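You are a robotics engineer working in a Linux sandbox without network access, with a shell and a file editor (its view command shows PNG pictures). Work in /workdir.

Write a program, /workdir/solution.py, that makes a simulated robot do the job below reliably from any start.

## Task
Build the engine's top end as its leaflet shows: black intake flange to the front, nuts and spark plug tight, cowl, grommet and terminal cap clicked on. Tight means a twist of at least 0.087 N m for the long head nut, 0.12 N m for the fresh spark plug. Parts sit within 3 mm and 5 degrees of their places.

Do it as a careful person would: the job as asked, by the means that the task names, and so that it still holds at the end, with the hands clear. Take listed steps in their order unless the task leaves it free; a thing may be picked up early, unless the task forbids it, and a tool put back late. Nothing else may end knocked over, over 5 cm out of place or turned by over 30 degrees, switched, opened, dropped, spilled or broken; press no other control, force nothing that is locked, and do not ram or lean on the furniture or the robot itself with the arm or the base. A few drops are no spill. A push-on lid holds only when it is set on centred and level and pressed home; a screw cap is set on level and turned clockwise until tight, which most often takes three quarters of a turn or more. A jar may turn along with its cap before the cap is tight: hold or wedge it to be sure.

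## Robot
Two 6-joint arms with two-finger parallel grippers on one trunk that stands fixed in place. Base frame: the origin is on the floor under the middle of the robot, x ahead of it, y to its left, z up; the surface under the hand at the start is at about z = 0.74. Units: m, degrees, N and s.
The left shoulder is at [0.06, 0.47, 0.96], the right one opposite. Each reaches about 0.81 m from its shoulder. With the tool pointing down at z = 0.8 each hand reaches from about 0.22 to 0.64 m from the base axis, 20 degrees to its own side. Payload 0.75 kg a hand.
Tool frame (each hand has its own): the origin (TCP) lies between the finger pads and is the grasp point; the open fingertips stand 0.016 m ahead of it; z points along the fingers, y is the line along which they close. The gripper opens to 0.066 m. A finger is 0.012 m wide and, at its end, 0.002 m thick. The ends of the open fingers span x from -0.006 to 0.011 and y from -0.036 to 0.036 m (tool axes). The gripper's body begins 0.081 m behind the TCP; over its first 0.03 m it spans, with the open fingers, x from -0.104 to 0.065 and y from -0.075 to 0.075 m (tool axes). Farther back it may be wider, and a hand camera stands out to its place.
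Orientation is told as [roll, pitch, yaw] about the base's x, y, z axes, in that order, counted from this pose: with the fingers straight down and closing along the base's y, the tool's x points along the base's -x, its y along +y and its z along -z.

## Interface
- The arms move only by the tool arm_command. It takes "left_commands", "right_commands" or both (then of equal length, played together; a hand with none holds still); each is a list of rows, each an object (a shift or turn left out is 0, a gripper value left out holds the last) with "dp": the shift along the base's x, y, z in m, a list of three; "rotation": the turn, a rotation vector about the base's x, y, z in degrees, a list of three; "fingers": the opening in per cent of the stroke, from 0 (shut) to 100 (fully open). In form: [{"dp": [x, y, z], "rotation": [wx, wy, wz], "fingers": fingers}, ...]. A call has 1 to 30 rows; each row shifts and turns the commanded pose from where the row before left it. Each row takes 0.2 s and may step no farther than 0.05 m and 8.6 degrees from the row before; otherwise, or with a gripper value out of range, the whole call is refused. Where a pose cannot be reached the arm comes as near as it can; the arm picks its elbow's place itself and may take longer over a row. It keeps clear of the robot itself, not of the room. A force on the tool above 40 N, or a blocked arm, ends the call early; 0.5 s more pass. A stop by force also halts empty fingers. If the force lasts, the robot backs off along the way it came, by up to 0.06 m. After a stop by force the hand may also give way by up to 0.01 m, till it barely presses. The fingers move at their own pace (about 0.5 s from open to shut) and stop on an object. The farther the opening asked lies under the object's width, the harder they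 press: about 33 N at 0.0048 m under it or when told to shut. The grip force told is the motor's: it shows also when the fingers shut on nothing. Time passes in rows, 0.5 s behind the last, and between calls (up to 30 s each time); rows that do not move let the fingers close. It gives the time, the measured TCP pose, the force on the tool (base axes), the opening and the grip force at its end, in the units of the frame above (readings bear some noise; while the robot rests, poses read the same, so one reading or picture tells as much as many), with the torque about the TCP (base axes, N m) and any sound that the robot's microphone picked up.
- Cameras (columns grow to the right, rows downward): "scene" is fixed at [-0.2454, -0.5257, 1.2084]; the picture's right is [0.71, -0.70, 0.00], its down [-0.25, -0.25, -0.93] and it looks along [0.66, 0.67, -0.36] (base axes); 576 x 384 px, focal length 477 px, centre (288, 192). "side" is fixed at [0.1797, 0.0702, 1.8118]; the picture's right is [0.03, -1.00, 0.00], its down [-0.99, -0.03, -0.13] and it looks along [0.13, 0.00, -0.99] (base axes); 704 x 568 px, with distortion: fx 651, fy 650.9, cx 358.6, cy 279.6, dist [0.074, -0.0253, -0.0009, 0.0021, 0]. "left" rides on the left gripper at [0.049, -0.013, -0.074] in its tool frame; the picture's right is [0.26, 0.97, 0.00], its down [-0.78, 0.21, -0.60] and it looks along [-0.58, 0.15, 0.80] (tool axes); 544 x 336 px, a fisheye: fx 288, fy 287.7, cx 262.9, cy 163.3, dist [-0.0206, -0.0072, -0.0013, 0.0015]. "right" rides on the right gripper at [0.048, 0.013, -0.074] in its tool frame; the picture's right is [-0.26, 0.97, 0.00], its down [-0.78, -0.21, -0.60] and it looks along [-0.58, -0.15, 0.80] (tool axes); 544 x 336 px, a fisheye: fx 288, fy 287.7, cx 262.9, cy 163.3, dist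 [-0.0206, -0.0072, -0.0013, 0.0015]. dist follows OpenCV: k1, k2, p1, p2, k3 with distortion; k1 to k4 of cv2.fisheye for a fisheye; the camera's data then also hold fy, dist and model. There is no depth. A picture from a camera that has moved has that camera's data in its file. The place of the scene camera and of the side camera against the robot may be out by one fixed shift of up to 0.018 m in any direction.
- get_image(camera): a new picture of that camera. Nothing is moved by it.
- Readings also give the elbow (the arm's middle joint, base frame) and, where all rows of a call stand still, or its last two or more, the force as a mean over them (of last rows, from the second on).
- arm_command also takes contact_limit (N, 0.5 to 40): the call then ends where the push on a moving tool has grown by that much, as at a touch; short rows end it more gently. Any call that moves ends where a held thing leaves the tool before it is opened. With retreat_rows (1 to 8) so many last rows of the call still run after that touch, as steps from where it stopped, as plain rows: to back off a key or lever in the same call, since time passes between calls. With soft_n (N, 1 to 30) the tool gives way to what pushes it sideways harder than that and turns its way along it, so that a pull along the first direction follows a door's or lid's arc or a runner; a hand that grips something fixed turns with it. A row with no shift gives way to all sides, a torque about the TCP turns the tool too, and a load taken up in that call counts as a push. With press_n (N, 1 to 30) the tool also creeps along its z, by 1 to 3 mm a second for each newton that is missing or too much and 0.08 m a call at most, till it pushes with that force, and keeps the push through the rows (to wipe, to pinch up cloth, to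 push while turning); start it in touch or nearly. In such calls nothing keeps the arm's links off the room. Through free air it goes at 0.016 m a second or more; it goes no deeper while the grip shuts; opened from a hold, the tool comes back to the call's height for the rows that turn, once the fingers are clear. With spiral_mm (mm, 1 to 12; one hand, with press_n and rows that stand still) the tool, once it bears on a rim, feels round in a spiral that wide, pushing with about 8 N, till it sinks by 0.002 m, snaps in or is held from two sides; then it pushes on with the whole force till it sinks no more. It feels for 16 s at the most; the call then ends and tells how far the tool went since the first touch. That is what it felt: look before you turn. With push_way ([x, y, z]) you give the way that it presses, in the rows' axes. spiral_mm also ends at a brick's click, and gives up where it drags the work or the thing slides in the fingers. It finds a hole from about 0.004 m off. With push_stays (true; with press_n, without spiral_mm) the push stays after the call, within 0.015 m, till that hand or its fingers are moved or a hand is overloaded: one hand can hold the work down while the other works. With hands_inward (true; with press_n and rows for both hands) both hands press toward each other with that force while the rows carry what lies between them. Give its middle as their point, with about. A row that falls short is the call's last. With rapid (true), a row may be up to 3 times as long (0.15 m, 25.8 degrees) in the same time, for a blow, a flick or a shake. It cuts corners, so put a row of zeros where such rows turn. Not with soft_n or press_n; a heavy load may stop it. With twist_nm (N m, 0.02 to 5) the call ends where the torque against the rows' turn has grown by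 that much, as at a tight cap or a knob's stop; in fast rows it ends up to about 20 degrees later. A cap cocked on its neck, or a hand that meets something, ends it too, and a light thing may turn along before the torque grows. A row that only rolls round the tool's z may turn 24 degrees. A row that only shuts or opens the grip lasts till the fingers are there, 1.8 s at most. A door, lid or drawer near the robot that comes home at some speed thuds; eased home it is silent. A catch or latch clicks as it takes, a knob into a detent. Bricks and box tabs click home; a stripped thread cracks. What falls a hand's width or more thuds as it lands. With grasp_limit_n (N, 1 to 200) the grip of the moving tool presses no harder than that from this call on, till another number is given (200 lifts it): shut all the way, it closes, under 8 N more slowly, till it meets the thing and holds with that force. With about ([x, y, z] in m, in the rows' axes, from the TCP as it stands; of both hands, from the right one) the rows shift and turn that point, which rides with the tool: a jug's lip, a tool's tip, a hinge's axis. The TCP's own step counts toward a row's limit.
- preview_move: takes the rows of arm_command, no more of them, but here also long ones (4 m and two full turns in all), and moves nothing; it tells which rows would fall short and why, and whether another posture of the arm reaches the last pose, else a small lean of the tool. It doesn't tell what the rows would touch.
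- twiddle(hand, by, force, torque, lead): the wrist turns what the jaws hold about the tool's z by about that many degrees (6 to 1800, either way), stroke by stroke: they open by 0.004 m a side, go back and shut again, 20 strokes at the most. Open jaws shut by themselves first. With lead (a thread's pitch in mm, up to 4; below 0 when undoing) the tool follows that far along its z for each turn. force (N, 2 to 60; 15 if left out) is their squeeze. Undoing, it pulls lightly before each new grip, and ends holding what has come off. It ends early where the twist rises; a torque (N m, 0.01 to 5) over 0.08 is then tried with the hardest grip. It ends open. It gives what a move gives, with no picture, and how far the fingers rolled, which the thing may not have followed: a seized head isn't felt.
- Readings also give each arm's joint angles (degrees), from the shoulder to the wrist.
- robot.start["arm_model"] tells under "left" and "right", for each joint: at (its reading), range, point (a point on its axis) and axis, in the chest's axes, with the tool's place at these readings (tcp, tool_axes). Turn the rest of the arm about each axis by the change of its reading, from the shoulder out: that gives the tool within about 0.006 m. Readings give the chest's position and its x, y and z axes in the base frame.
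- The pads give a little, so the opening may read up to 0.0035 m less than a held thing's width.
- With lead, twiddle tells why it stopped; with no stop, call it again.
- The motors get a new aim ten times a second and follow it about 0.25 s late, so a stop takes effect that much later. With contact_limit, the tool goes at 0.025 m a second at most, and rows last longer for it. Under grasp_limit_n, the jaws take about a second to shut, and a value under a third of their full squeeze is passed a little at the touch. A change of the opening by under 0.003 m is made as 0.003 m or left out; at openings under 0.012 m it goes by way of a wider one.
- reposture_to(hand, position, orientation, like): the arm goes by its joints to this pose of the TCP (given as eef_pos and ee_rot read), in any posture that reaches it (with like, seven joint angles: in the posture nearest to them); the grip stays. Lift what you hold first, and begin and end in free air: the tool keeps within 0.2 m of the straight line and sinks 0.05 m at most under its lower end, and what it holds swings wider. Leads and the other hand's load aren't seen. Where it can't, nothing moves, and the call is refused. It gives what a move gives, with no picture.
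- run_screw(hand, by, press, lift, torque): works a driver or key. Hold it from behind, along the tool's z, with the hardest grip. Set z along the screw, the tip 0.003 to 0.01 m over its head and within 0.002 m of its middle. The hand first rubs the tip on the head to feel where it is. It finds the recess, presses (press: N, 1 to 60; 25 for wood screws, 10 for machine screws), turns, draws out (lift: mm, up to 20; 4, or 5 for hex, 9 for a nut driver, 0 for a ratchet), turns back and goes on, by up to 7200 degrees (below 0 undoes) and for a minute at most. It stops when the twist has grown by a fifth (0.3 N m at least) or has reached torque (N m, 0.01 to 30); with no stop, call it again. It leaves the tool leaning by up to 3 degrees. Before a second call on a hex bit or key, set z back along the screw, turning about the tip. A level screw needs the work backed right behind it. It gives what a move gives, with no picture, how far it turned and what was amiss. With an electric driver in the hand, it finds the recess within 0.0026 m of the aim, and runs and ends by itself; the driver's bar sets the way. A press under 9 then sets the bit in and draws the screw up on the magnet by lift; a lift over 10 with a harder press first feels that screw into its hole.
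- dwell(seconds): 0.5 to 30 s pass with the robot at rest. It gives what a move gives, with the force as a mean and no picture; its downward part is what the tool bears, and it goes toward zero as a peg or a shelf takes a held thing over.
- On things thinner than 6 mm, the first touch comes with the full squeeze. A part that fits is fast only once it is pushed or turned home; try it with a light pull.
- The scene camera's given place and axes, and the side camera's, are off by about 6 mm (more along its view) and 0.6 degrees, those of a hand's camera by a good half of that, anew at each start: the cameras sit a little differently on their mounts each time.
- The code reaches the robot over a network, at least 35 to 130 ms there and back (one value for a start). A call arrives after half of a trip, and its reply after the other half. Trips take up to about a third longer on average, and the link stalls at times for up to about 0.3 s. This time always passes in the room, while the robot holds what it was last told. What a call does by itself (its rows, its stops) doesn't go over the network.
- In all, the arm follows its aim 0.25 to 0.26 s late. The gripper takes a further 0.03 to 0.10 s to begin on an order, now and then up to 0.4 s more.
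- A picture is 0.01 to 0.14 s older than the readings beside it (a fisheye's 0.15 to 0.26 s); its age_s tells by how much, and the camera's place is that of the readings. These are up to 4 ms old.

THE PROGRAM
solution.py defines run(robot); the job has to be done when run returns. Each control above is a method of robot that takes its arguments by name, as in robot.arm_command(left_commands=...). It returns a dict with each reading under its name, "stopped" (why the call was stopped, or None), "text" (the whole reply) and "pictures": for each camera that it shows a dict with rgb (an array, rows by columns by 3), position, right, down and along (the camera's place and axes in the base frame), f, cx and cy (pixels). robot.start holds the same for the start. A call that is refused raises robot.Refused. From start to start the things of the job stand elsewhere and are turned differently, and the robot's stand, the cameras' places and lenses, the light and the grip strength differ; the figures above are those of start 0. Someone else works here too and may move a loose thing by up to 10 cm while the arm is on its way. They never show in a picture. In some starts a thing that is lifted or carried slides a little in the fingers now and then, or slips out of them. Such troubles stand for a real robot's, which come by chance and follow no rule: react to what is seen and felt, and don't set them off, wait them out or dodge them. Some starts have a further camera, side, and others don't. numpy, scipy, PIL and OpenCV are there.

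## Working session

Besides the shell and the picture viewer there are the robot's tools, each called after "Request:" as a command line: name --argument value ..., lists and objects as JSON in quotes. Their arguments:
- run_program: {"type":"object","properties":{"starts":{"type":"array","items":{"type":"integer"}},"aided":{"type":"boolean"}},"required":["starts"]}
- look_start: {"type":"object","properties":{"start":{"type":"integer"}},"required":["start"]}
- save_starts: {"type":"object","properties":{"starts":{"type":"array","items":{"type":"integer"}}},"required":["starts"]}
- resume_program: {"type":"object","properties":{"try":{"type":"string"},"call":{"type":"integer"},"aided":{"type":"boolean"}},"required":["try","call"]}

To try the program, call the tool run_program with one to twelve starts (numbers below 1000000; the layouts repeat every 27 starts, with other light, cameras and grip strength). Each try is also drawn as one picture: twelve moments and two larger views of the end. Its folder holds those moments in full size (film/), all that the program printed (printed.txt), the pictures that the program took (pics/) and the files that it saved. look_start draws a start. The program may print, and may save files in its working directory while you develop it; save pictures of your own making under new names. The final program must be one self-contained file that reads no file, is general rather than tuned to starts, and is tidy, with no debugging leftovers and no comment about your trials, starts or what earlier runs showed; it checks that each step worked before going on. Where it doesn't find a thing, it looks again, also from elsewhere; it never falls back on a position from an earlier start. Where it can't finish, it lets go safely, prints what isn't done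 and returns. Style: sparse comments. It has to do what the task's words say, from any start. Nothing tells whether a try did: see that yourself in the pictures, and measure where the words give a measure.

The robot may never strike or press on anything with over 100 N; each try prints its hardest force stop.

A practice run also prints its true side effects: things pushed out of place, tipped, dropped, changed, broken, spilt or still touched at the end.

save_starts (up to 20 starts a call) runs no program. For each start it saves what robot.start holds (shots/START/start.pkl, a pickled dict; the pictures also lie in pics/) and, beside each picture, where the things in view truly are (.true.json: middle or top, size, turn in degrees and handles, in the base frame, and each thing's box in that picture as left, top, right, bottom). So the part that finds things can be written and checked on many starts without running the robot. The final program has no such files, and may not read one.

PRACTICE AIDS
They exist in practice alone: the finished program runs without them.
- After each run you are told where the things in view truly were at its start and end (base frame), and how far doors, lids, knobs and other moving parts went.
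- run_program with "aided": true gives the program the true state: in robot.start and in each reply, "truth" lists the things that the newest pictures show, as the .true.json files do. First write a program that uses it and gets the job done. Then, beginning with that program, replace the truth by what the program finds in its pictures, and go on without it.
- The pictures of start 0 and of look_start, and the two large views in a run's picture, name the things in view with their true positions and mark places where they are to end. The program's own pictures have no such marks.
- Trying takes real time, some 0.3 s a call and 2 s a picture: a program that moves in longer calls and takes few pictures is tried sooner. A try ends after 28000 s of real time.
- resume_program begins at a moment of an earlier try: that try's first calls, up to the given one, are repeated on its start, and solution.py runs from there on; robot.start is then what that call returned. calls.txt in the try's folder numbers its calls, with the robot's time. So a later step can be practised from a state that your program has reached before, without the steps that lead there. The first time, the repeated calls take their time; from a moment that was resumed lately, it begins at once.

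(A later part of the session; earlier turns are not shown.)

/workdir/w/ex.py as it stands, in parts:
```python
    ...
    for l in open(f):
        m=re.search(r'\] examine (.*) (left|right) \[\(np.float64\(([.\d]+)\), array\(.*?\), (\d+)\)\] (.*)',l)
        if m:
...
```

Request:
run_program --starts '[567,568,571,573,579,580,584,588,569,576,587,591]' --aided true

```text
start 567: the program ran to its end; ended at 1354 s after 1271 calls; force stops 4, the hardest at 40 N; side effects: none; picture: runs/061_start567/film.png
truly, at the start (base frame, m): base gasket middle [0.305, 0.3, 0.756], turned -90.0 degrees; cylinder barrel middle [0.309, 0.404, 0.764], turned -166.0 degrees; copper head gasket middle [0.304, 0.21, 0.756], turned -88.0 degrees; cylinder head middle [0.531, 0.213, 0.754], turned 114.0 degrees; head washer middle [0.281, -0.141, 0.747], turned -85.0 degrees; head washer middle [0.285, -0.173, 0.756], turned -90.0 degrees; head washer middle [0.284, -0.205, 0.747], turned -88.0 degrees; head washer middle [0.285, -0.251, 0.751], turned -88.0 degrees; long head nut middle [0.427, -0.07, 0.748], turned -81.0 degrees; long head nut middle [0.264, -0.065, 0.748], turned -127.0 degrees; long head nut middle [0.351, -0.142, 0.748], turned -102.0 degrees; long head nut middle [0.319, -0.155, 0.748], turned -92.0 degrees; fresh spark plug middle [0.415, -0.12, 0.767], turned -90.0 degrees; red cowl middle [0.45, -0.223, 0.761], turned 48.0 degrees; cowl grommet middle [0.507, -0.106, 0.747], turned -97.0 degrees; terminal cap middle [0.56, -0.138, 0.756], turned -68.0 degrees
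truly, at the end (base frame, m): base gasket middle [0.305, 0.3, 0.756], turned -90.0 degrees; cylinder barrel middle [0.309, 0.404, 0.764], turned -166.0 degrees; copper head gasket middle [0.41, 0.182, 0.741], turned -96.0 degrees; cylinder head middle [0.531, 0.213, 0.754], turned 114.0 degrees; head washer middle [0.281, -0.141, 0.747], turned -85.0 degrees; head washer middle [0.285, -0.173, 0.756], turned -90.0 degrees; head washer middle [0.284, -0.205, 0.747], turned -88.0 degrees; head washer middle [0.285, -0.251, 0.751], turned -88.0 degrees; long head nut middle [0.264, -0.065, 0.748], turned -127.0 degrees; long head nut middle [0.351, -0.142, 0.748], turned -102.0 degrees; long head nut middle [0.319, -0.155, 0.748], turned -92.0 degrees; fresh spark plug middle [0.415, -0.12, 0.767], turned -90.0 degrees; red cowl middle [0.45, -0.223, 0.761], turned 48.0 degrees; cowl grommet middle [0.507, -0.106, 0.747], turned -97.0 degrees; terminal cap middle [0.56, -0.138, 0.756], turned -68.0 degrees; valve seat middle [0.39, -0.444, 0.744], turned -90.0 degrees
done 0 t=1354 real 1399 cpu 66

start 568: the program ran to its end; ended at 1674 s after 1412 calls; force stops 0; side effects: none; picture: runs/061_start568/film.png
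truly, at the start (base frame, m): base gasket middle [0.305, 0.3, 0.756], turned -90.0 degrees; cylinder barrel middle [0.407, 0.168, 0.764], turned 163.0 degrees; copper head gasket middle [0.305, 0.21, 0.756], turned -90.0 degrees; cylinder head middle [0.418, 0.285, 0.754], turned -75.0 degrees; head washer middle [0.285, -0.129, 0.756], turned -90.0 degrees; head washer middle [0.282, -0.188, 0.747], turned -92.0 degrees; head washer middle [0.285, -0.217, 0.756], turned -90.0 degrees; head washer middle [0.285, -0.261, 0.756], turned -90.0 degrees; long head nut middle [0.366, -0.06, 0.745], turned -141.0 degrees; long head nut middle [0.341, -0.101, 0.748], turned -62.0 degrees; long head nut middle [0.349, -0.183, 0.748], turned -114.0 degrees; long head nut middle [0.354, -0.273, 0.745], turned 169.0 degrees; fresh spark plug middle [0.415, -0.12, 0.767], turned -90.0 degrees; red cowl middle [0.433, -0.194, 0.761], turned -93.0 degrees; cowl grommet middle [0.5, -0.08, 0.747], turned -88.0 degrees; terminal cap middle [0.463, -0.262, 0.756], turned -69.0 degrees
truly, at the end (base frame, m): base gasket middle [0.305, 0.3, 0.756], turned -90.0 degrees; cylinder barrel middle [0.407, 0.168, 0.764], turned 163.0 degrees; copper head gasket middle [0.531, 0.139, 0.741], turned -94.0 degrees; cylinder head middle [0.418, 0.285, 0.754], turned -75.0 degrees; head washer middle [0.285, -0.129, 0.756], turned -90.0 degrees; head washer middle [0.282, -0.188, 0.747], turned -92.0 degrees; head washer middle [0.285, -0.217, 0.756], turned -90.0 degrees; head washer middle [0.285, -0.261, 0.756], turned -90.0 degrees; long head nut middle [0.366, -0.06, 0.745], turned -141.0 degrees; long head nut middle [0.341, -0.101, 0.748], turned -62.0 degrees; long head nut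 middle [0.349, -0.183, 0.748], turned -114.0 degrees; long head nut middle [0.354, -0.273, 0.745], turned 169.0 degrees; fresh spark plug middle [0.415, -0.12, 0.767], turned -90.0 degrees; red cowl middle [0.433, -0.194, 0.761], turned -93.0 degrees; cowl grommet middle [0.5, -0.08, 0.747], turned -88.0 degrees; terminal cap middle [0.463, -0.262, 0.756], turned -69.0 degrees
done 0 t=1674 real 1629 cpu 67

start 571: the program ran to its end; ended at 291 s after 232 calls; force stops 0; side effects: none; picture: runs/061_start571/film.png
truly, at the start (base frame, m): base gasket middle [0.355, 0.25, 0.756], turned -90.0 degrees; cylinder barrel middle [0.488, 0.148, 0.764], turned 98.0 degrees; copper head gasket middle [0.355, 0.16, 0.756], turned -90.0 degrees; cylinder head middle [0.484, 0.265, 0.754], turned -14.0 degrees; head washer middle [0.335, -0.179, 0.756], turned -90.0 degrees; head washer middle [0.335, -0.223, 0.756], turned -90.0 degrees; head washer middle [0.335, -0.267, 0.756], turned -90.0 degrees; head washer middle [0.335, -0.311, 0.756], turned -90.0 degrees; long head nut middle [0.518, -0.12, 0.745], turned 139.0 degrees; long head nut middle [0.512, -0.195, 0.748], turned -96.0 degrees; long head nut middle [0.294, -0.261, 0.748], turned -53.0 degrees; long head nut middle [0.283, -0.204, 0.748], turned -72.0 degrees; fresh spark plug middle [0.465, -0.17, 0.767], turned -90.0 degrees; red cowl middle [0.49, -0.285, 0.761], turned -126.0 degrees; cowl grommet middle [0.609, -0.062, 0.747], turned -76.0 degrees; terminal cap middle [0.571, -0.293, 0.756], turned -119.0 degrees
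truly, at the end (base frame, m): base gasket middle [0.355, 0.25, 0.756], turned -90.0 degrees; cylinder barrel middle [0.488, 0.148, 0.764], turned 98.0 degrees; copper head gasket middle [0.356, 0.158, 0.756], turned -90.0 degrees; cylinder head middle [0.484, 0.265, 0.754], turned -14.0 degrees; head washer middle [0.335, -0.179, 0.756], turned -90.0 degrees; head washer middle [0.335, -0.223, 0.756], turned -90.0 degrees; head washer middle [0.335, -0.267, 0.756], turned -90.0 degrees; head washer middle [0.335, -0.311, 0.756], turned -90.0 degrees; long head nut middle [0.518, -0.12, 0.745], turned 139.0 degrees; long head nut middle [0.512, -0.195, 0.748], turned -96.0 degrees; long head nut middle [0.294, -0.261, 0.748], turned -53.0 degrees; long head nut middle [0.283, -0.204, 0.748], turned -72.0 degrees; fresh spark plug middle [0.465, -0.17, 0.767], turned -90.0 degrees; red cowl middle [0.49, -0.285, 0.761], turned -126.0 degrees; cowl grommet middle [0.609, -0.062, 0.747], turned -76.0 degrees; terminal cap middle [0.571, -0.293, 0.756], turned -119.0 degrees
^^^^^^^^^^^^^^^^^
  File "solution.py", line 905, in step
    self.move(q + change - np.linalg.solve(free.T @ free + 0.4 * np.eye(6), free.T @ J @ change))
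    ~~~~~~~~~^^^^^^^^^^^^^^^^^^^^^^^^^^^^^^^^^^^^^^^^^^^^^^^^^^^^^^^^^^^^^^^^^^^^^^^^^^^^^^^^^^^^
  File "solution.py", line 881, in move
    if not self.order(self.command_for(q, self.q)):
           ~~~~~~~~~~^^^^^^^^^^^^^^^^^^^^^^^^^^^^^
  File "solution.py", line 857, in order
    return self.finished(reply, command)
           ~~~~~~~~~~~~~^^^^^^^^^^^^^^^^
  File "solution.py", line 844, in finished
    raise Trouble(f'the {self.held.kind.name} slipped from the fingers')
<run_path>.Trouble: the copper gasket slipped from the fingers

start 573: the program ran to its end; ended at 1450 s after 1301 calls; force stops 3, the hardest at 40 N; side effects: none; picture: runs/061_start573/film.png
truly, at the start (base frame, m): base gasket middle [0.306, 0.257, 0.756], turned -88.0 degrees; cylinder barrel middle [0.534, 0.265, 0.764], turned -66.0 degrees; copper head gasket middle [0.305, 0.16, 0.756], turned -90.0 degrees; cylinder head middle [0.424, 0.289, 0.754], turned 166.0 degrees; head washer middle [0.285, -0.179, 0.756], turned -90.0 degrees; head washer middle [0.288, -0.21, 0.747], turned -88.0 degrees; head washer middle [0.286, -0.252, 0.747], turned -89.0 degrees; head washer middle [0.285, -0.296, 0.747], turned -77.0 degrees; long head nut middle [0.233, -0.061, 0.748], turned -127.0 degrees; long head nut middle [0.331, -0.17, 0.748], turned -79.0 degrees; long head nut middle [0.365, -0.179, 0.748], turned -85.0 degrees; long head nut middle [0.335, -0.29, 0.745], turned -144.0 degrees; fresh spark plug middle [0.415, -0.17, 0.767], turned -90.0 degrees; red cowl middle [0.416, -0.27, 0.761], turned -142.0 degrees; cowl grommet middle [0.527, -0.17, 0.747], turned -83.0 degrees; terminal cap middle [0.553, -0.264, 0.756], turned -97.0 degrees
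truly, at the end (base frame, m): base gasket middle [0.306, 0.257, 0.756], turned -88.0 degrees; cylinder barrel middle [0.534, 0.265, 0.764], turned -66.0 degrees; copper head gasket middle [0.387, 0.097, 0.741], turned -120.0 degrees; cylinder head middle [0.424, 0.289, 0.754], turned 166.0 degrees; head washer middle [0.285, -0.179, 0.756], turned -90.0 degrees; head washer middle [0.288, -0.21, 0.747], turned -88.0 degrees; head washer middle [0.286, -0.252, 0.747], turned -89.0 degrees; head washer middle [0.285, -0.296, 0.747], turned -77.0 degrees; long head nut middle [0.233, -0.061, 0.748], turned -127.0 degrees; long head nut middle [0.331, -0.17, 0.748], turned -79.0 degrees; long head nut middle [0.365, -0.179, 0.748], turned -85.0 degrees; long head nut middle [0.335, -0.29, 0.745], turned -144.0 degrees; fresh spark plug middle [0.415, -0.17, 0.767], turned -90.0 degrees; red cowl middle [0.416, -0.27, 0.761], turned -142.0 degrees; cowl grommet middle [0.527, -0.17, 0.747], turned -83.0 degrees; terminal cap middle [0.553, -0.264, 0.756], turned -97.0 degrees
done 0 t=1450 real 1476 cpu 67

start 579: the program ran to its end; ended at 2235 s after 1386 calls; force stops 0; side effects: none; picture: runs/061_start579/film.png
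truly, at the start (base frame, m): base gasket middle [0.355, 0.3, 0.756], turned -90.0 degrees; cylinder barrel middle [0.446, 0.32, 0.764], turned 69.0 degrees; copper head gasket middle [0.355, 0.21, 0.756], turned -90.0 degrees; cylinder head middle [0.477, 0.185, 0.754], turned -100.0 degrees; head washer middle [0.335, -0.129, 0.756], turned -90.0 degrees; head washer middle [0.333, -0.186, 0.747], turned -92.0 degrees; head washer middle [0.335, -0.217, 0.756], turned -90.0 degrees; head washer middle [0.335, -0.261, 0.756], turned -90.0 degrees; long head nut middle [0.415, -0.042, 0.745], turned -21.0 degrees; long head nut middle [0.359, -0.087, 0.748], turned -54.0 degrees; long head nut middle [0.298, -0.144, 0.748], turned -95.0 degrees; long head nut middle [0.401, -0.24, 0.745], turned 37.0 degrees; fresh spark plug middle [0.465, -0.12, 0.767], turned -90.0 degrees; red cowl middle [0.468, -0.237, 0.761], turned -80.0 degrees; cowl grommet middle [0.565, -0.083, 0.747], turned -71.0 degrees; terminal cap middle [0.629, -0.158, 0.756], turned -119.0 degrees
truly, at the end (base frame, m): 
done 4 t=2235 real 2338 cpu 523

start 580: the program ran to its end; ended at 2449 s after 1676 calls; force stops 0; side effects: none; picture: runs/061_start580/film.png
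truly, at the start (base frame, m): base gasket middle [0.355, 0.3, 0.756], turned -90.0 degrees; cylinder barrel middle [0.47, 0.19, 0.764], turned 45.0 degrees; copper head gasket middle [0.355, 0.215, 0.756], turned -91.0 degrees; cylinder head middle [0.437, 0.315, 0.754], turned 93.0 degrees; head washer middle [0.335, -0.129, 0.756], turned -90.0 degrees; head washer middle [0.335, -0.173, 0.756], turned -90.0 degrees; head washer middle [0.337, -0.229, 0.747], turned -103.0 degrees; head washer middle [0.335, -0.261, 0.756], turned -90.0 degrees; long head nut middle [0.482, -0.074, 0.748], turned -112.0 degrees; long head nut middle [0.4, -0.129, 0.745], turned -133.0 degrees; long head nut middle [0.283, -0.144, 0.748], turned -65.0 degrees; long head nut middle [0.491, -0.162, 0.748], turned -125.0 degrees; fresh spark plug middle [0.465, -0.12, 0.767], turned -90.0 degrees; red cowl middle [0.477, -0.236, 0.761], turned -93.0 degrees; cowl grommet middle [0.618, -0.142, 0.747], turned -105.0 degrees; terminal cap middle [0.59, -0.245, 0.749], turned -154.0 degrees
truly, at the end (base frame, m): 
done 3 t=2448 real 2381 cpu 415

start 584: the program ran to its end; ended at 2634 s after 1923 calls; force stops 0; side effects: none; picture: runs/061_start584/film.png
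truly, at the start (base frame, m): base gasket middle [0.455, 0.3, 0.756], turned -90.0 degrees; cylinder barrel middle [0.676, 0.21, 0.764], turned 133.0 degrees; copper head gasket middle [0.455, 0.21, 0.756], turned -90.0 degrees; cylinder head middle [0.563, 0.303, 0.754], turned -26.0 degrees; head washer middle [0.435, -0.129, 0.756], turned -90.0 degrees; head washer middle [0.434, -0.161, 0.747], turned -101.0 degrees; head washer middle [0.435, -0.217, 0.756], turned -90.0 degrees; head washer middle [0.435, -0.261, 0.756], turned -90.0 degrees; long head nut middle [0.585, -0.073, 0.745], turned 118.0 degrees; long head nut middle [0.397, -0.123, 0.748], turned -95.0 degrees; long head nut middle [0.476, -0.128, 0.748], turned -77.0 degrees; long head nut middle [0.514, -0.207, 0.748], turned -115.0 degrees; fresh spark plug middle [0.555, -0.149, 0.749], turned 162.0 degrees; red cowl middle [0.608, -0.246, 0.761], turned -75.0 degrees; cowl grommet middle [0.641, -0.148, 0.747], turned -88.0 degrees; terminal cap middle [0.681, -0.199, 0.749], turned 169.0 degrees
truly, at the end (base frame, m): 
done 4 t=2634 real 2523 cpu 337

start 588: the program ran to its end; ended at 1604 s after 1169 calls; force stops 0; side effects: none; picture: runs/061_start588/film.png
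truly, at the start (base frame, m): base gasket middle [0.302, 0.305, 0.756], turned -82.0 degrees; cylinder barrel middle [0.503, 0.145, 0.764], turned -128.0 degrees; copper head gasket middle [0.308, 0.208, 0.756], turned -89.0 degrees; cylinder head middle [0.477, 0.34, 0.754], turned 137.0 degrees; head washer middle [0.285, -0.129, 0.756], turned -90.0 degrees; head washer middle [0.285, -0.182, 0.751], turned -94.0 degrees; head washer middle [0.285, -0.217, 0.756], turned -90.0 degrees; head washer middle [0.285, -0.261, 0.756], turned -90.0 degrees; long head nut middle [0.479, -0.101, 0.748], turned -83.0 degrees; long head nut middle [0.347, -0.149, 0.748], turned -104.0 degrees; long head nut middle [0.243, -0.171, 0.745], turned -80.0 degrees; long head nut middle [0.232, -0.135, 0.748], turned -63.0 degrees; fresh spark plug middle [0.415, -0.12, 0.767], turned -90.0 degrees; red cowl middle [0.44, -0.25, 0.761], turned -92.0 degrees; cowl grommet middle [0.565, -0.116, 0.747], turned -82.0 degrees; terminal cap middle [0.504, -0.214, 0.756], turned -97.0 degrees
truly, at the end (base frame, m): base gasket middle [0.302, 0.305, 0.756], turned -82.0 degrees; cylinder barrel middle [0.438, 0.03, 0.846], turned -90.0 degrees; copper head gasket middle [0.308, 0.208, 0.756], turned -89.0 degrees; cylinder head middle [0.44, 0.03, 0.884], turned 91.0 degrees; head washer middle [0.285, -0.129, 0.756], turned -90.0 degrees; head washer middle [0.285, -0.182, 0.751], turned -94.0 degrees; head washer middle [0.265, -0.233, 0.741], turned -1.0 degrees; head washer middle [0.285, -0.261, 0.756], turned -90.0 degrees; long head nut middle [0.42, 0.01, 0.902], turned -178.0 degrees; long head nut middle [0.46, 0.05, 0.902], turned -23.0 degrees; long head nut middle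 [0.46, 0.01, 0.902], turned -89.0 degrees; long head nut middle [0.42, 0.05, 0.902], turned -120.0 degrees; fresh spark plug middle [0.415, -0.12, 0.767], turned -90.0 degrees; red cowl middle [0.44, -0.25, 0.761], turned -92.0 degrees; cowl grommet middle [0.565, -0.116, 0.747], turned -82.0 degrees; terminal cap middle [0.504, -0.214, 0.756], turned -97.0 degrees
done 6 t=1604 real 1572 cpu 176

start 569: the program ran to its end; ended at 1961 s after 1485 calls; force stops 0; side effects: none; picture: runs/061_start569/film.png
truly, at the start (base frame, m): base gasket middle [0.41, 0.241, 0.755], turned -93.0 degrees; cylinder barrel middle [0.63, 0.108, 0.764], turned -116.0 degrees; copper head gasket middle [0.403, 0.161, 0.756], turned -89.0 degrees; cylinder head middle [0.549, 0.26, 0.754], turned -14.0 degrees; head washer middle [0.385, -0.179, 0.756], turned -90.0 degrees; head washer middle [0.385, -0.223, 0.756], turned -90.0 degrees; head washer middle [0.388, -0.255, 0.747], turned -95.0 degrees; head washer middle [0.385, -0.311, 0.756], turned -90.0 degrees; long head nut middle [0.476, -0.105, 0.745], turned -70.0 degrees; long head nut middle [0.558, -0.127, 0.745], turned 104.0 degrees; long head nut middle [0.441, -0.159, 0.748], turned -113.0 degrees; long head nut middle [0.531, -0.322, 0.745], turned -89.0 degrees; fresh spark plug middle [0.515, -0.17, 0.767], turned -90.0 degrees; red cowl middle [0.506, -0.248, 0.761], turned -81.0 degrees; cowl grommet middle [0.596, -0.184, 0.747], turned 154.0 degrees; terminal cap middle [0.66, -0.203, 0.749], turned 107.0 degrees
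truly, at the end (base frame, m): base gasket middle [0.41, 0.241, 0.755], turned -93.0 degrees; cylinder barrel middle [0.537, -0.02, 0.846], turned -90.0 degrees; copper head gasket middle [0.403, 0.161, 0.756], turned -89.0 degrees; cylinder head middle [0.54, -0.02, 0.884], turned -90.0 degrees; head washer middle [0.385, -0.179, 0.756], turned -90.0 degrees; head washer middle [0.385, -0.223, 0.756], turned -90.0 degrees; head washer middle [0.388, -0.255, 0.747], turned -95.0 degrees; head washer middle [0.385, -0.311, 0.756], turned -90.0 degrees; long head nut middle [0.811, -0.386, 0.745], turned -139.0 degrees; long head nut middle [0.52, -0.04, 0.902], turned 105.0 degrees; long head nut middle [0.56, 0.0, 0.902], turned -75.0 degrees; long head nut middle [0.52, 0.0, 0.902], turned -75.0 degrees; fresh spark plug middle [0.515, -0.17, 0.767], turned -90.0 degrees; red cowl middle [0.507, -0.248, 0.761], turned -81.0 degrees; cowl grommet middle [0.596, -0.184, 0.747], turned 154.0 degrees; terminal cap middle [0.66, -0.203, 0.749], turned 107.0 degrees
done 5 t=1961 real 1879 cpu 185

start 576: the program ran to its end; ended at 1521 s after 1149 calls; force stops 0; side effects: top end cowl on the floor; picture: runs/061_start576/film.png
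truly, at the start (base frame, m): base gasket middle [0.355, 0.2, 0.756], turned -90.0 degrees; cylinder barrel middle [0.446, 0.143, 0.764], turned -70.0 degrees; copper head gasket middle [0.356, 0.113, 0.756], turned -86.0 degrees; cylinder head middle [0.331, 0.292, 0.754], turned 174.0 degrees; head washer middle [0.335, -0.229, 0.756], turned -90.0 degrees; head washer middle [0.335, -0.273, 0.756], turned -90.0 degrees; head washer middle [0.332, -0.328, 0.75], turned -95.0 degrees; head washer middle [0.335, -0.361, 0.756], turned -90.0 degrees; long head nut middle [0.476, -0.169, 0.748], turned -101.0 degrees; long head nut middle [0.28, -0.235, 0.748], turned -67.0 degrees; long head nut middle [0.286, -0.276, 0.745], turned -169.0 degrees; long head nut middle [0.446, -0.276, 0.745], turned -167.0 degrees; fresh spark plug middle [0.465, -0.22, 0.767], turned -90.0 degrees; red cowl middle [0.485, -0.354, 0.761], turned -86.0 degrees; cowl grommet middle [0.579, -0.167, 0.747], turned -58.0 degrees; terminal cap middle [0.704, -0.268, 0.749], turned 40.0 degrees
truly, at the end (base frame, m): base gasket middle [0.355, 0.2, 0.756], turned -90.0 degrees; cylinder barrel middle [0.488, -0.07, 0.846], turned -90.0 degrees; copper head gasket middle [0.356, 0.113, 0.756], turned -86.0 degrees; cylinder head middle [0.49, -0.07, 0.884], turned 91.0 degrees; head washer middle [0.335, -0.229, 0.756], turned -90.0 degrees; head washer middle [0.335, -0.273, 0.756], turned -90.0 degrees; head washer middle [0.332, -0.328, 0.75], turned -95.0 degrees; head washer middle [0.335, -0.361, 0.756], turned -90.0 degrees; long head nut middle [0.51, -0.05, 0.902], turned -121.0 degrees; long head nut middle [0.47, -0.09, 0.902], turned -151.0 degrees; long head nut middle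 [0.51, -0.09, 0.902], turned -100.0 degrees; long head nut middle [0.47, -0.05, 0.902], turned -120.0 degrees; fresh spark plug middle [0.465, -0.22, 0.767], turned -90.0 degrees; red cowl middle [0.527, 0.335, 0.021], turned -66.0 degrees; cowl grommet middle [0.579, -0.167, 0.747], turned -58.0 degrees; terminal cap middle [0.704, -0.268, 0.749], turned 40.0 degrees
done 6 t=1522 real 1581 cpu 167

start 587: the program ran to its end; ended at 88 s after 80 calls; force stops 0; side effects: none; picture: runs/061_start587/film.png
truly, at the start (base frame, m): base gasket middle [0.405, 0.3, 0.756], turned -90.0 degrees; cylinder barrel middle [0.63, 0.172, 0.764], turned -150.0 degrees; copper head gasket middle [0.405, 0.21, 0.756], turned -90.0 degrees; cylinder head middle [0.524, 0.195, 0.754], turned -81.0 degrees; head washer middle [0.385, -0.129, 0.756], turned -90.0 degrees; head washer middle [0.385, -0.173, 0.756], turned -90.0 degrees; head washer middle [0.386, -0.204, 0.747], turned -80.0 degrees; head washer middle [0.385, -0.261, 0.756], turned -90.0 degrees; long head nut middle [0.496, -0.064, 0.745], turned -139.0 degrees; long head nut middle [0.425, -0.186, 0.745], turned 119.0 degrees; long head nut middle [0.436, -0.151, 0.748], turned -64.0 degrees; long head nut middle [0.351, -0.162, 0.748], turned -89.0 degrees; fresh spark plug middle [0.515, -0.12, 0.767], turned -90.0 degrees; red cowl middle [0.509, -0.191, 0.761], turned -108.0 degrees; cowl grommet middle [0.671, -0.139, 0.747], turned -96.0 degrees; terminal cap middle [0.583, -0.148, 0.756], turned -60.0 degrees
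truly, at the end (base frame, m): base gasket middle [0.405, 0.3, 0.756], turned -90.0 degrees; cylinder barrel middle [0.63, 0.172, 0.764], turned -150.0 degrees; copper head gasket middle [0.405, 0.21, 0.756], turned -90.0 degrees; cylinder head middle [0.524, 0.195, 0.754], turned -81.0 degrees; head washer middle [0.385, -0.129, 0.756], turned -90.0 degrees; head washer middle [0.385, -0.173, 0.756], turned -90.0 degrees; head washer middle [0.386, -0.204, 0.747], turned -80.0 degrees; head washer middle [0.385, -0.261, 0.756], turned -90.0 degrees; long head nut middle [0.496, -0.064, 0.745], turned -139.0 degrees; long head nut middle [0.425, -0.186, 0.745], turned 119.0 degrees; long head nut middle [0.436, -0.151, 0.748], turned -64.0 degrees; long head nut middle [0.351, -0.162, 0.748], turned -89.0 degrees; fresh spark plug middle [0.515, -0.12, 0.767], turned -90.0 degrees; red cowl middle [0.509, -0.191, 0.761], turned -108.0 degrees; cowl grommet middle [0.671, -0.139, 0.747], turned -96.0 degrees; terminal cap middle [0.583, -0.148, 0.756], turned -60.0 degrees
Traceback (most recent call last):
  File "solution.py", line 2437, in run
    job = Job(robot); job.get_ready()
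                      ~~~~~~~~~~~~~^^
  File "solution.py", line 2177, in get_ready
    raise Trouble(f'the {arm.side} camera could not find the engine')
<run_path>.Trouble: the right camera could not find the engine

start 591: the program ran to its end; ended at 2218 s after 1637 calls; force stops 0; side effects: none; picture: runs/061_start591/film.png
truly, at the start (base frame, m): base gasket middle [0.357, 0.403, 0.756], turned -87.0 degrees; cylinder barrel middle [0.549, 0.266, 0.764], turned 98.0 degrees; copper head gasket middle [0.355, 0.31, 0.756], turned -90.0 degrees; cylinder head middle [0.515, 0.39, 0.754], turned 28.0 degrees; head washer middle [0.329, -0.029, 0.756], turned -88.0 degrees; head washer middle [0.34, -0.082, 0.751], turned -93.0 degrees; head washer middle [0.338, -0.129, 0.747], turned -91.0 degrees; head washer middle [0.335, -0.161, 0.756], turned -90.0 degrees; long head nut middle [0.409, -0.007, 0.745], turned -77.0 degrees; long head nut middle [0.506, 0.022, 0.748], turned -103.0 degrees; long head nut middle [0.291, -0.101, 0.748], turned -124.0 degrees; long head nut middle [0.379, -0.153, 0.748], turned -120.0 degrees; fresh spark plug middle [0.465, -0.02, 0.767], turned -90.0 degrees; red cowl middle [0.457, -0.148, 0.761], turned -84.0 degrees; cowl grommet middle [0.604, -0.005, 0.747], turned -92.0 degrees; terminal cap middle [0.533, -0.021, 0.749], turned 173.0 degrees
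truly, at the end (base frame, m): 
done 4 t=2218 real 2030 cpu 238
```

```bash
cd /workdir; cat runs/061_start587/log.txt | cut -c1-200 | head -20; cat w/src/h_start.py; ls runs/061_start587 | head -50 | tr '\n' ' '
```

```text
[80|20] Traceback (most recent call last):
  File "solution.py", line 2437, in run
    job = Job(robot); job.get_ready()
                      ~~~~~~~~~~~~~^^
  File "solution.py", line 2177, in get_ready
    raise Trouble(f'the {arm.side} camera could not find the engine')
<run_path>.Trouble: the right camera could not find the engine



# ---------------------------------------------------------------- getting to know the arms

def fit_fingers(arm):
    """Finds where the camera truly sits against the fingers."""
    views = []
    for gap in WIDE, 34:
        arm.fingers(gap)
        views.append(arm.look())
    arm.fingers(WIDE)
    hand = Frame(np.eye(4))
    camera, pairs = Frame(arm.mount, parent=hand), []
    for view in views:
        view.camera = camera
        view.clear[3:-3, 3:-3] = True
        pairs.append((view, Frame(np.eye(4), finger_lines(view.gap), hand)))
    best, expected = (0.0, arm.mount), {camera: (arm.mount, spread(1.0, 4.0))}
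    for guess in np.r_[np.zeros((1, 3)), 4 * np.eye(3), -4 * np.eye(3)]:
        camera.local = shift(*guess) @ arm.mount
        support, _ = refine(pairs, expected, reaches=(24, 18, 14, 10, 8, 6, 4, 3, 2, 1.5, 1.5))
        best = max(best, (share(support), camera.local), key=lambda b: b[0])
        if best[0] > 0.85:
            break
    if best[0] > 0.7:
        arm.mount = best[1]
    return best[0] > 0.7


def fit_view(view, bodies, blockers=(), reach=6, turns=(0,)):
    """Corrects the hand's pose in a view by things whose places are known. Gives the support and the information."""
    start, best = view.hand.local, None
    edges = np.concatenate([np.c_[carry(b.pose, e[:, :3]), e[:, 3:] @ b.pose[:3, :3].T]
                            for b in bodies for e in [view.outline(b, list(bodies) + list(blockers))]])
    if len(edges) < 30:
        return 0.0, np.zeros((6, 6))
    middle, eye, shifts = edges[:, :3].mean(0), view.eye, square_grid(reach).reshape(-1, 2)

    def swung(T, rotation):
        return shift(*eye) @ nudged(np.eye(4), np.r_[rotation, 0, 0, 0]) @ shift(*-eye) @ T
    for angle in turns:
        view.hand.local = swung(start, unit(middle - eye) * angle)
        scores, here = view.matches(np.eye(4), edges, shifts), view.project(middle)
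        if best is None or scores.max() > best[0]:
            there = here + shifts[scores.argmax()]
            best = scores.max(), swung(view.hand.local, np.degrees(np.cross(view.ray(there), view.ray(here))))
    view.hand.local = best[1]
    loose = spread(reach / 8, reach / 3)
    reaches = (8, 6, 5) * (reach > 20) + (4, 3, 2, 1.5, 1.5)
    support, information = refine([(view, b) for b in bodies], {view.hand: (start, loose)}, blockers, reaches)
    return share(support), information


def camera_poses(arm, target, distances, elevations, azimuths, rolls):
    """Hand poses whose camera has the target just clear of the fingertips, and the numbers that made each."""
    grid = np.stack(np.meshgrid(distances, elevations, azimuths, rolls, indexing='ij'), -1).reshape(-1, 4)
    way = unit(TIP + [8, 0, 10] - arm.mount[:3, 3])
    aim = np.eye(4)
    aim[:3, :3] = np.array([np.cross([0, 1, 0], way), np.cross(way, np.cross([0, 1, 0], way)), way])
    aim[:3, :3] = unit(aim[:3, :3])
    back = np.zeros((len(grid), 4, 4)) + np.eye(4)
    back[:, 2, 3] = -grid[:, 0]
    return tool_pose(target, grid[:, 2], 90 - grid[:, 1], grid[:, 3]) @ back @ aim @ shift(*-arm.mount[:3, 3]), grid


def aim(arm, target, distance, elevation, azimuth, roll=0):
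    """Looks at the target from above all things, as nearly from there as the arm can."""
    azimuth += heading(np.subtract(target, arm.base[:3, 3]))
    poses, grid = camera_poses(arm, target, distance + np.array([0, 30, 60]), elevation + np.arange(-24, 25, 6),
                               azimuth + np.arange(-20, 21, 10), [roll])
    Q = arm.calibration.joints(poses)
    cost = norm((grid - [distance, elevation, azimuth, roll]) / [3, 1, 1, 1])
    cost[(joint_margin(Q) < 4) | (poses[:, 2, 3] < STUD_TOP + 45)] = np.inf
    if np.isinf(cost.min()):
        return None
    sweep(arm, arc(arm.q, Q[cost.argmin()]))
    return arm.look()


def blue_patches(view):
    """Middle and size of each blue patch on the table, the largest first."""
    _, red, blue = np.moveaxis(view.tints, -1, 0)
    mask = ((blue - red > 0.75) & (blue > 0.35) & view.clear).astype(np.uint8)
    count, labels = cv2.connectedComponents(cv2.dilate(mask, np.ones((15, 15), np.uint8)))
    for k in np.argsort(-np.bincount(labels[mask > 0], minlength=count))[:4]:
        uv = np.argwhere((labels == k) & (mask > 0))[:, ::-1]
        if len(uv) > 120:
            middle, size, _ = cv2.minAreaRect(view.on_level(uv, 5)[:, :2].astype(np.float32))
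            if norm(np.array(middle)) < 240:
                yield np.array(middle), size


def find_engine(arm, engine):
    """Sets the world frame by the engine on its blue plate."""
    targets, tried = [(0, 20), (-60, -80), (-60, 120), (80, -80), (80, 120)], []
    while targets:
        tried.append(targets.pop(0))
        view = aim(arm, (*tried[-1], 0), 400, 55, 0)
        for middle, size in blue_patches(view) if view else []:
            if norm(np.subtract(tried, middle)).min() > 20:
                targets.insert(0, middle)
            if 85 < min(size) and max(size) < 165:
                start, moved = view.hand.local, shift(*[9.75, 0] - middle)
                view.hand.local = moved @ start
                support, information = fit_view(view, [engine], reach=30, turns=np.arange(-12, 13, 3))
                if support > 0.55:
                    arm.calibration = Calibration(moved @ arm.calibration.shoulder)
                    arm.calibration.learn(view.q, view.hand.local, information)
                    return True
                view.hand.local = start
    return False


def calibrate(arm, engine):
    for place in ((300, 55, 0, 0), (260, 65, 30, 0), (260, 60, -30, 0), (240, 75, 0, 60), (240, 75, 0, -60), (230, 45, 20, 20),
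                  (230, 40, -25, -20), (210, 55, 45, 0), (300, 35, 0, 0), (210, 55, -45, 0), (190, 50, 0, 0)):
        view = aim(arm, (0, 0, 85), *place)
        if view:
            early = len(arm.calibration.sights) < 6
            support, information = fit_view(view, [engine], reach=40 if early else 12, turns=np.arange(-6, 7, 3) if early else (0,))
            if support > 0.6:
                arm.calibration.learn(view.q, view.hand.local, information)
    return len(arm.calibration.sights) >= 7
calls.txt film film.png log.txt pics printed.txt solution.py trace.pkl v0000.pkl v0000.png v0001.pkl v0001.png v0002.pkl v0002.png v0003.pkl v0003.png v0004.pkl v0004.png v0005.pkl v0005.png v0006.pkl v0006.png v0007.pkl v0007.png v0008.pkl v0008.png v0009.pkl v0009.png v0010.pkl v0010.png v0011.pkl v0011.png v0012.pkl v0012.png v0013.pkl v0013.png v0014.pkl v0014.png v0015.pkl v0015.png v0016.pkl v0016.png v0017.pkl v0017.png v0018.pkl v0018.png v0019.pkl v0019.png 
```

```bash
cd /workdir; grep -n "hem\|cowl\|TROUBLE\|=== \|DROP\|SOUND" runs/061_start576/log.txt | cut -c1-220 | head -40; grep -h PINCH runs/061_*/log.txt | sed -E 's/.*PINCH //; s/np.float64//; s/  +/ /g' | sort | cut -c1-150
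```

```text
2:[188|45] found cowl [(np.float64(0.89), array([  -5., -284.,   20.]), 1)]
14:[188|45] === deliver 1 barrel t=214 real 397
33:[263|63] === deliver 3 head t=318 real 496
36:[274|65] TROUBLE the head is no longer where it was 
37:[274|65] === deliver 3 head t=334 real 510
53:[353|82] === hem cowl -29.99001339675779 [-241. -227.    0.] [-204. -206.    5.]
54:[364|84] examine cowl right [(np.float64(0.86), array([-0.4 ,  0.56,  0.84]), 0)] TRUE[  -5. -284.   21.] err[-0.8  0.3 -0.3] yaw -0 tilt 0
61:[390|86] SOUND {} ['heard: thud']
62:[398|88] examine cowl right [] TRUE[  37.  405. -719.] err[-278.4 -632.6  740.5] yaw 6 tilt 0
63:[398|88] TROUBLE hem  arm, goal); bench.examine(arm, part)
67:<run_path>.Trouble: the cowl is no longer where it was
69:[398|88] === deliver 8 nut t=467 real 647
77:[425|91] DROP nut [  3. -69. 158.]
78:[426|91] SOUND {} ['heard: thud']
79:[426|91] TROUBLE the part was dropped on purpose 
82:[444|93] TROUBLE the nut is not on its seat 
83:[444|93] === deliver 8 nut t=527 real 696
84:[462|96] found cowl []
88:[473|98] TROUBLE the nut is no longer where it was 
89:[473|98] === deliver 8 nut t=573 real 735
90:[490|102] found cowl []
94:[499|104] TROUBLE the nut is no longer where it was 
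95:[499|104] === deliver 8 nut t=610 real 773
96:[516|108] found cowl []
99:[531|111] found cowl []
114:[581|122] === deliver 9 nut t=716 real 882
121:[608|125] DROP nut [-24. -24. 192.]
122:[609|125] SOUND {} ['heard: thud']
123:[609|125] TROUBLE the part was dropped on purpose 
126:[627|127] TROUBLE the nut is not on its seat 
127:[627|127] === deliver 9 nut t=780 real 929
128:[645|130] found cowl []
147:[731|143] TROUBLE hem ^^^^^^^^^^^^^^^^^^^
148:  File "solution.py", line 2543, in hem
149:    c, arm, way, goal, target = min(best, key=lambda b: b[0]); log('=== hem', K.name, c, goal[:3, 3].round(), target.middle.round())
153:[731|143] === deliver 10 nut t=921 real 1054
160:[756|146] DROP nut [  2. -26. 198.]
161:[757|146] SOUND {} ['heard: thud']
162:[757|146] TROUBLE the part was dropped on purpose 
165:[775|148] TROUBLE the nut is not on its seat 
0 -1.2 2.5 0 F 2.0 [ 0.1 -0. -0.1 -0.4] [54.8 0.1 53.7 4.6 53.7 4.7 0.8 0. ] z [(1.0)]
0 -1.2 2.5 0 F 3.0 [-0. -0. 0. -0.1] [55.6 0. 53.7 3.7 53.7 4.7 0. 11.2] z [(1.0)]
0 -1.2 2.5 0 F 3.0 [-0.1 -0. 0.1 -0.4] [55.6 0. 53.7 3.5 53.7 3.9 0. 11.2] z [(1.0)]
0 -1.2 2.5 0 F 4.0 [ 0. -0. -0.2 0.3] [55.3 0.9 53.6 3.6 53.6 3.7 0. 11.2] z [(1.0)]
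0 -1.2 2.5 0 F 4.0 [-0.1 -0.1 -0.3 0.3] [54.9 0.1 53.6 3.4 53.6 3.5 0. 25.6] z [(1.0)]
0 -1.2 2.5 0 F 4.0 [-0.1 -0.1 0.1 -0.2] [54.5 0.1 53.7 3.7 53.7 3.7 0. 23.8] z [(1.0)]
0 -1.2 2.5 0 F 4.0 [-0.2 0.1 0.1 -0.3] [55.6 0.4 53.7 3.8 53.7 4. 0. 12.4] z [(1.0)]
0 -1.2 2.5 0 F 5.0 [-0. -0.1 -0.6 0.1] [55.6 0.1 53.6 3.5 53.6 3.5 0. 25.1] z [(1.0)]
0 -1.2 2.5 0 F 5.0 [-0.1 0.2 -0.3 0.1] [54.9 0.2 53.6 3.1 53.6 3.4 5.6 0. ] z [(1.0)]
0 -1.2 2.5 0 F 5.0 [-0.2 -0.2 0.3 0. ] [55.1 0.1 53.7 3.9 53.7 3.8 0. 13.2] z [(1.0)]
0 -1.2 2.5 0 F 6.0 [-0.2 0. 0.2 0.1] [55.1 0.1 53.7 4. 53.7 3.5 9.2 0. ] z [(1.0)]
0 -1.2 2.5 0 F 7.0 [-0. 0.1 0. 0.1] [55.1 0. 53.7 4.1 53.7 4.1 0. 13.3] z [(1.0)]
0 -1.2 4 -2 F 2.0 [ 0.1 -0. 0.3 -0.5] [54.8 0.1 0. 0. 0. 0. 0. 0. ] z [(1.0)]
0 -1.2 4 -2 F 3.0 [ 0.1 -0. -0. -0.3] [54.5 0.1 0. 25.9 0. 25.6 0. 26. ] z [(1.0)]
0 -1.2 4 -2 F 3.0 [-0.1 -0. 0. -0.5] [55.6 0. 45.6 0. 21.9 0. 0. 25.7] z [(1.0)]
0 -1.2 4 -2 F 3.0 [-0.2 -0.1 -0.1 -0.1] [54.9 0.3 0. 0. 0. 0.1 0. 0. ] z [(1.0)]
0 -1.2 4 -2 F 3.0 [-0.3 -0.2 0. 0.2] [54.9 0.2 32.5 0.1 7. 0.1 0. 1.9] z [(1.0)]
0 -1.2 4 -2 F 4.0 [ 0. -0.1 0.3 -0.4] [55.9 0.6 53.7 3.7 53.7 3.8 6.5 0.1] z [(1.0)]
0 -1.2 4 -2 F 4.0 [ 0.1 -0.2 0.2 -0. ] [54.5 0. 53.7 6.4 53.7 6. 0. 22.1] z [(1.0)]
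0 -1.2 4 -2 F 4.0 [-0. -0. 0.3 -0.3] [54.8 0.1 0. 0.1 0. 0.1 0. 0. ] z [(1.0)]
0 -1.2 4 -2 F 4.0 [-0.2 -0.1 -0.1 0.2] [54.9 0.1 45.1 0. 21. 0.2 0. 0.1] z [(1.0)]
0 -1.2 4 -2 F 5.0 [-0. -0.4 0. 0. ] [55.6 0.1 53.7 3.9 53.7 3.7 0. 13.5] z [(1.0)]
0 -1.2 4 -2 F 5.0 [-0. 0.1 0. -0.4] [54.9 0. 45.8 0. 22. 0.1 0. 21. ] z [(1.0)]
0 1.8 1 4 F 10.0 [ 0.1 -0.1 0. -0.3] [53.7 5. 53.7 3.5 53.7 3.2 5.4 0. ] z [(1.0)]
0 1.8 1 4 F 10.0 [-0.1 0.1 -0.1 -0.2] [53.6 9. 53.6 3.7 53.6 3. 53.6 3.3] z [(12.0)]
0 1.8 1 4 F 11.0 [ 0. -0. -0.2 -0.4] [53.7 5.2 53.7 3.2 53.7 3.5 53.7 3.5] z [(13.0)]
0 1.8 1 4 F 12.0 [ 0.1 -0.1 0. -0.4] [53.5 7.1 53.7 3.3 53.7 3.3 0. 11. ] z [(1.0)]
0 1.8 1 4 F 12.0 [ 0.2 -0. -0.3 -0.3] [53.5 6.8 53.7 3.4 53.7 3.8 5.4 0.2] z [(1.0)]
0 1.8 1 4 F 13.0 [-0.1 0. 0. -0.1] [53.6 5.2 53.6 3. 53.6 3.5 53.9 3.4] z [(13.0)]
0 1.8 1 4 F 8.0 [ 0.1 -0.2 0. -0.1] [53.7 6.7 53.7 3.1 53.7 3.4 0. 10.5] z [(1.0)]
0 1.8 1 4 F 8.0 [-0. -0.1 0.1 -0.3] [53.7 5.4 53.7 3. 53.7 3.2 0. 25.5] z [(1.0)]
0 1.8 1 4 F 9.0 [ 0. -0. -0.1 -0.5] [53.7 5.9 53.7 3.5 53.7 3.6 53.7 2.9] z [(12.0)]
0 1.8 1 4 F 9.0 [-0.1 -0. -0.2 0. ] [53.6 6.2 53.6 3.7 53.6 3.3 53.6 3. ] z [(10.0)]
0 1.8 1 4 F 9.0 [-0.2 0. -0.3 0. ] [53.6 8.9 53.6 3.6 53.6 3.7 53.6 3.8] z [(11.0)]
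0 1.8 2 0 F 2.0 [-0.1 -0.3 0.3 -0.2] [53.7 5.7 53.7 3.9 53.7 4.1 0. 2.8] z [(1.0)]
0 1.8 2 0 F 3.0 [-0. -0.2 0.2 -0.4] [51.6 0.1 0. 25.7 0. 25.6 0. 26.3] z [(1.0)]
0 1.8 2 0 F 3.0 [-0.1 -0.3 -0.1 -0.3] [53.5 7. 53.7 3.6 53.7 4.2 3.8 0. ] z [(1.0)]
0 1.8 2 0 F 4.0 [-0.1 -0.1 -0.3 0. ] [53.6 5.6 53.6 3.4 53.6 3.1 0. 9.7] z [(1.0)]
0 1.8 2 0 F 4.0 [-0.1 -0.2 -0.5 -0.1] [53.6 5.8 53.6 3.9 53.6 3.1 0. 11.4] z [(1.0)]
0 1.8 2 0 F 4.0 [-0.1 -0.3 -0.2 -0.4] [53.7 5.7 53.7 4. 53.7 3.6 0. 11.3] z [(1.0)]
0 1.8 2 0 F 4.0 [-0.1 0.1 0.2 -0.3] [53.7 5.9 53.7 4.2 53.7 3.6 5.1 0. ] z [(1.0)]
0 1.8 2 0 F 4.0 [-0.2 0.1 -0. -0.2] [53.6 5.5 53.6 3. 53.6 3.7 0. 10.4] z [(1.0)]
0 1.8 2 0 F 5.0 [-0. -0.4 0.2 -0.1] [53.7 5.9 53.7 4.3 53.7 4.2 0. 11.7] z [(1.0)]
0 1.8 2 0 F 6.0 [ 0.1 -0.1 0.2 -0.2] [53.7 6.2 53.7 3.8 53.7 4.3 0. 12. ] z [(1.0)]
0 1.8 2 0 F 6.0 [ 0.2 0.1 0.2 -0. ] [53.7 6.1 53.7 3.7 53.7 4. 0. 11.7] z [(1.0)]
0 1.8 2 10 F 16.0 [ 0.1 0.1 0.2 -0.8] [53.5 6.7 53.7 3.6 53.7 4. 0. 12.8] z [(1.0)]
0 1.8 2 10 F 17.0 [ 0.1 -0. -0.1 -0.2] [53.7 4.6 53.7 3. 53.7 2.9 53.7 3.1] z [(11.0)]
0 1.8 2 10 F 17.0 [ 0.1 -0.1 0.1 -0.7] [53.7 5.7 53.7 3.7 53.7 3.9 0. 9.1] z [(1.0)]
0 1.8 2 10 F 18.0 [ 0.2 -0. 0.1 -0.7] [53.5 7.1 53.7 3.6 53.7 3.9 5.1 0. ] z [(1.0)]
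0 1.8 2 10 F 18.0 [-0.1 0. -0.3 -0.2] [53.6 5.1 53.6 3.7 53.6 4.1 53.6 3.6] z [(12.0)]
0 1.8 2 10 F 18.0 [-0.2 0.1 -0.1 -0.1] [53.6 5.3 53.6 3.6 53.6 3.9 53.6 3.5] z [(11.0)]
0 1.8 2 10 F 20.0 [ 0. -0. -0.3 -0.4] [53.5 8.3 53.7 3.4 53.7 3.7 53.7 4.1] z [(12.0)]
0 1.8 2 10 F 20.0 [-0. -0.1 -0. -0.5] [53.5 6.4 53.7 4.2 53.7 3.5 0. 11.1] z [(1.0)]
0 1.8 2 10 F 21.0 [ 0.1 -0. 0.1 -0.1] [53.7 6.2 53.7 4.2 53.7 4. 0. 9.5] z [(1.0)]
0 1.8 2 10 F 21.0 [-0. 0. -0.6 -0.2] [53.6 4.9 53.6 3.6 53.6 3.7 53.6 3.5] z [(12.0)]
0 2.4 3 6 F 12.0 [ 0.2 -0.1 -0.2 -0. ] [53.7 6.5 53.7 3.8 53.7 4.4 0. 26. ] z [(1.0)]
0 2.4 3 6 F 13.0 [ 0.1 -0. 0. -0.5] [53.5 6.8 53.7 3.8 53.7 3.6 3.5 0. ] z [(1.0)]
0 2.4 3 6 F 13.0 [ 0.4 -0. 0.2 -0.5] [53.5 7. 53.7 3.6 53.7 4. 53.7 4.2] z [(13.0)]
0 2.4 3 6 F 13.0 [-0. 0.1 -0. -0.4] [53.6 9.5 53.6 4.3 53.6 4.1 53.6 3.9] z [(11.0)]
0 2.4 3 6 F 13.0 [-0.1 0.1 -0.1 -0.2] [53.6 8.6 53.6 4.5 53.6 4.1 53.6 4.4] z [(12.0)]
0 2.4 3 6 F 14.0 [ 0. 0.1 0.1 -0.1] [53.5 9.1 53.7 4. 53.7 4.4 0. 25.8] z [(1.0)]
0 2.4 3 6 F 14.0 [ 0.1 -0. 0.1 -0.2] [53.5 8. 53.7 3.9 53.7 3.9 0. 13.8] z [(1.0)]
0 2.4 3 6 F 14.0 [ 0.1 -0.1 -0. 0.2] [53.5 9.6 53.7 4.5 53.7 4.6 4.9 0.1] z [(1.0)]
0 2.4 3 6 F 14.0 [-0.1 -0.1 -0.4 0.1] [53.6 8.9 53.6 4. 53.6 4. 53.6 3.9] z [(11.0)]
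0 2.4 3 6 F 14.0 [0. 0.2 0.1 0.1] [53.6 9. 53.6 3.9 53.6 4.2 0. 25.2] z [(1.0)]
0 2.4 3 6 F 15.0 [ 0.1 -0.1 0. -0.6] [53.7 7. 53.7 3.7 53.7 3.8 0. 26.1] z [(1.0)]
0 2.4 3 6 F 15.0 [-0. -0.1 0.2 -0.2] [53.5 9.9 53.7 4. 53.7 4.2 53.7 4.2] z [(12.0)]
12 1.8 1.3 0 F 3.0 [-0. -0. 0.2 -0.5] [53.7 5.3 53.7 4.2 53.7 3.7 0. 10.8] z [(1.0)]
12 1.8 1.3 0 F 3.0 [-0. 0.1 0.5 -0.2] [53.5 6.7 53.7 3.6 53.7 4. 0. 10.2] z [(1.0)]
12 1.8 1.3 0 F 3.0 [-0.1 -0.2 0.2 -0.5] [53.7 4.3 53.7 2.9 53.7 3.5 2.4 0. ] z [(1.0)]
12 1.8 1.3 0 F 4.0 [ 0. 0. 0.4 -0.1] [53.5 6.6 53.7 3.6 53.7 3.6 0. 10.8] z [(1.0)]
12 1.8 1.3 0 F 4.0 [-0.1 -0.4 -0.1 0.5] [53.6 8.2 53.6 3.2 53.6 4.1 5.3 0. ] z [(1.0)]
12 1.8 1.3 0 F 4.0 [-0.1 0. -0.1 0.2] [53.7 5.2 53.7 3.5 53.7 3.5 10.5 0. ] z [(1.0)]
12 1.8 1.3 0 F 5.0 [ 0.1 -0.1 -0.3 0.1] [53.2 7.3 53.6 3.5 53.6 3.8 0. 10.3] z [(1.0)]
12 1.8 1.3 0 F 5.0 [-0. -0.1 -0.2 0. ] [53.5 5.3 53.7 4.2 53.7 3.9 0. 12.1] z [(1.0)]
12 1.8 1.3 0 F 6.0 [ 0.2 -0.1 -0.5 0.2] [53.6 5.7 53.6 3.7 53.6 4. 0. 24.8] z [(1.0)]
12 1.8 1.3 0 F 6.0 [ 0.2 0.1 -0.4 0.2] [53.6 7. 53.6 3.8 53.6 3.6 0. 10.3] z [(1.0)]
12 1.8 1.3 0 F 6.0 [-0.1 -0.1 -0.4 -0. ] [53.5 6.8 53.7 3.4 53.7 3. 0. 10.8] z [(1.0)]
12 1.8 1.3 0 F 7.0 [ 0. -0.2 -0.6 -0.1] [53.5 7.1 53.7 3. 53.7 3.7 0. 10.8] z [(1.0)]
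12 1.8 2 6 F 12.0 [ 0. -0. -0.1 -0.1] [53.6 9. 53.6 4.3 53.6 4.2 0. 13.3] z [(1.0)]
12 1.8 2 6 F 12.0 [ 0.1 -0. 0.1 -0.4] [53.7 6. 53.7 3.7 53.7 4. 0. 10.8] z [(1.0)]
12 1.8 2 6 F 12.0 [ 0.1 0.1 0.1 -0.3] [53.7 6. 53.7 3.6 53.7 4.2 0. 12.7] z [(1.0)]
12 1.8 2 6 F 13.0 [ 0.1 0.2 -0.1 0. ] [53.6 9. 53.6 3.6 53.6 3.9 0. 9.1] z [(1.0)]
12 1.8 2 6 F 13.0 [ 0.2 0. 0.1 -0.3] [54.8 7.5 53.7 3.5 53.7 3.4 0. 9.9] z [(1.0)]
12 1.8 2 6 F 13.0 [-0. 0.1 -0.2 -0.2] [53.5 7. 53.7 3.4 53.7 4. 0. 13.2] z [(1.0)]
12 1.8 2 6 F 14.0 [ 0. 0. -0.2 -0. ] [53.7 6.1 53.7 3.8 53.7 3.6 0. 12.1] z [(1.0)]
12 1.8 2 6 F 14.0 [-0. -0.1 -0.3 0.1] [53.5 6.6 53.7 3.7 53.7 4.2 0. 12.9] z [(1.0)]
12 1.8 2 6 F 16.0 [-0.1 -0. -0.3 -0.1] [53.6 9.2 53.6 4. 53.6 3.9 0. 13.1] z [(1.0)]
12 1.8 2 6 F 17.0 [ 0. -0.1 -0.1 0.2] [53.5 7.3 53.7 3.8 53.7 3.7 0. 10.3] z [(1.0)]
12 1.8 2 6 F 9.0 [-0. 0.1 0.2 0.1] [53.6 5.3 53.6 3.3 53.6 3.7 0. 11. ] z [(1.0)]
```

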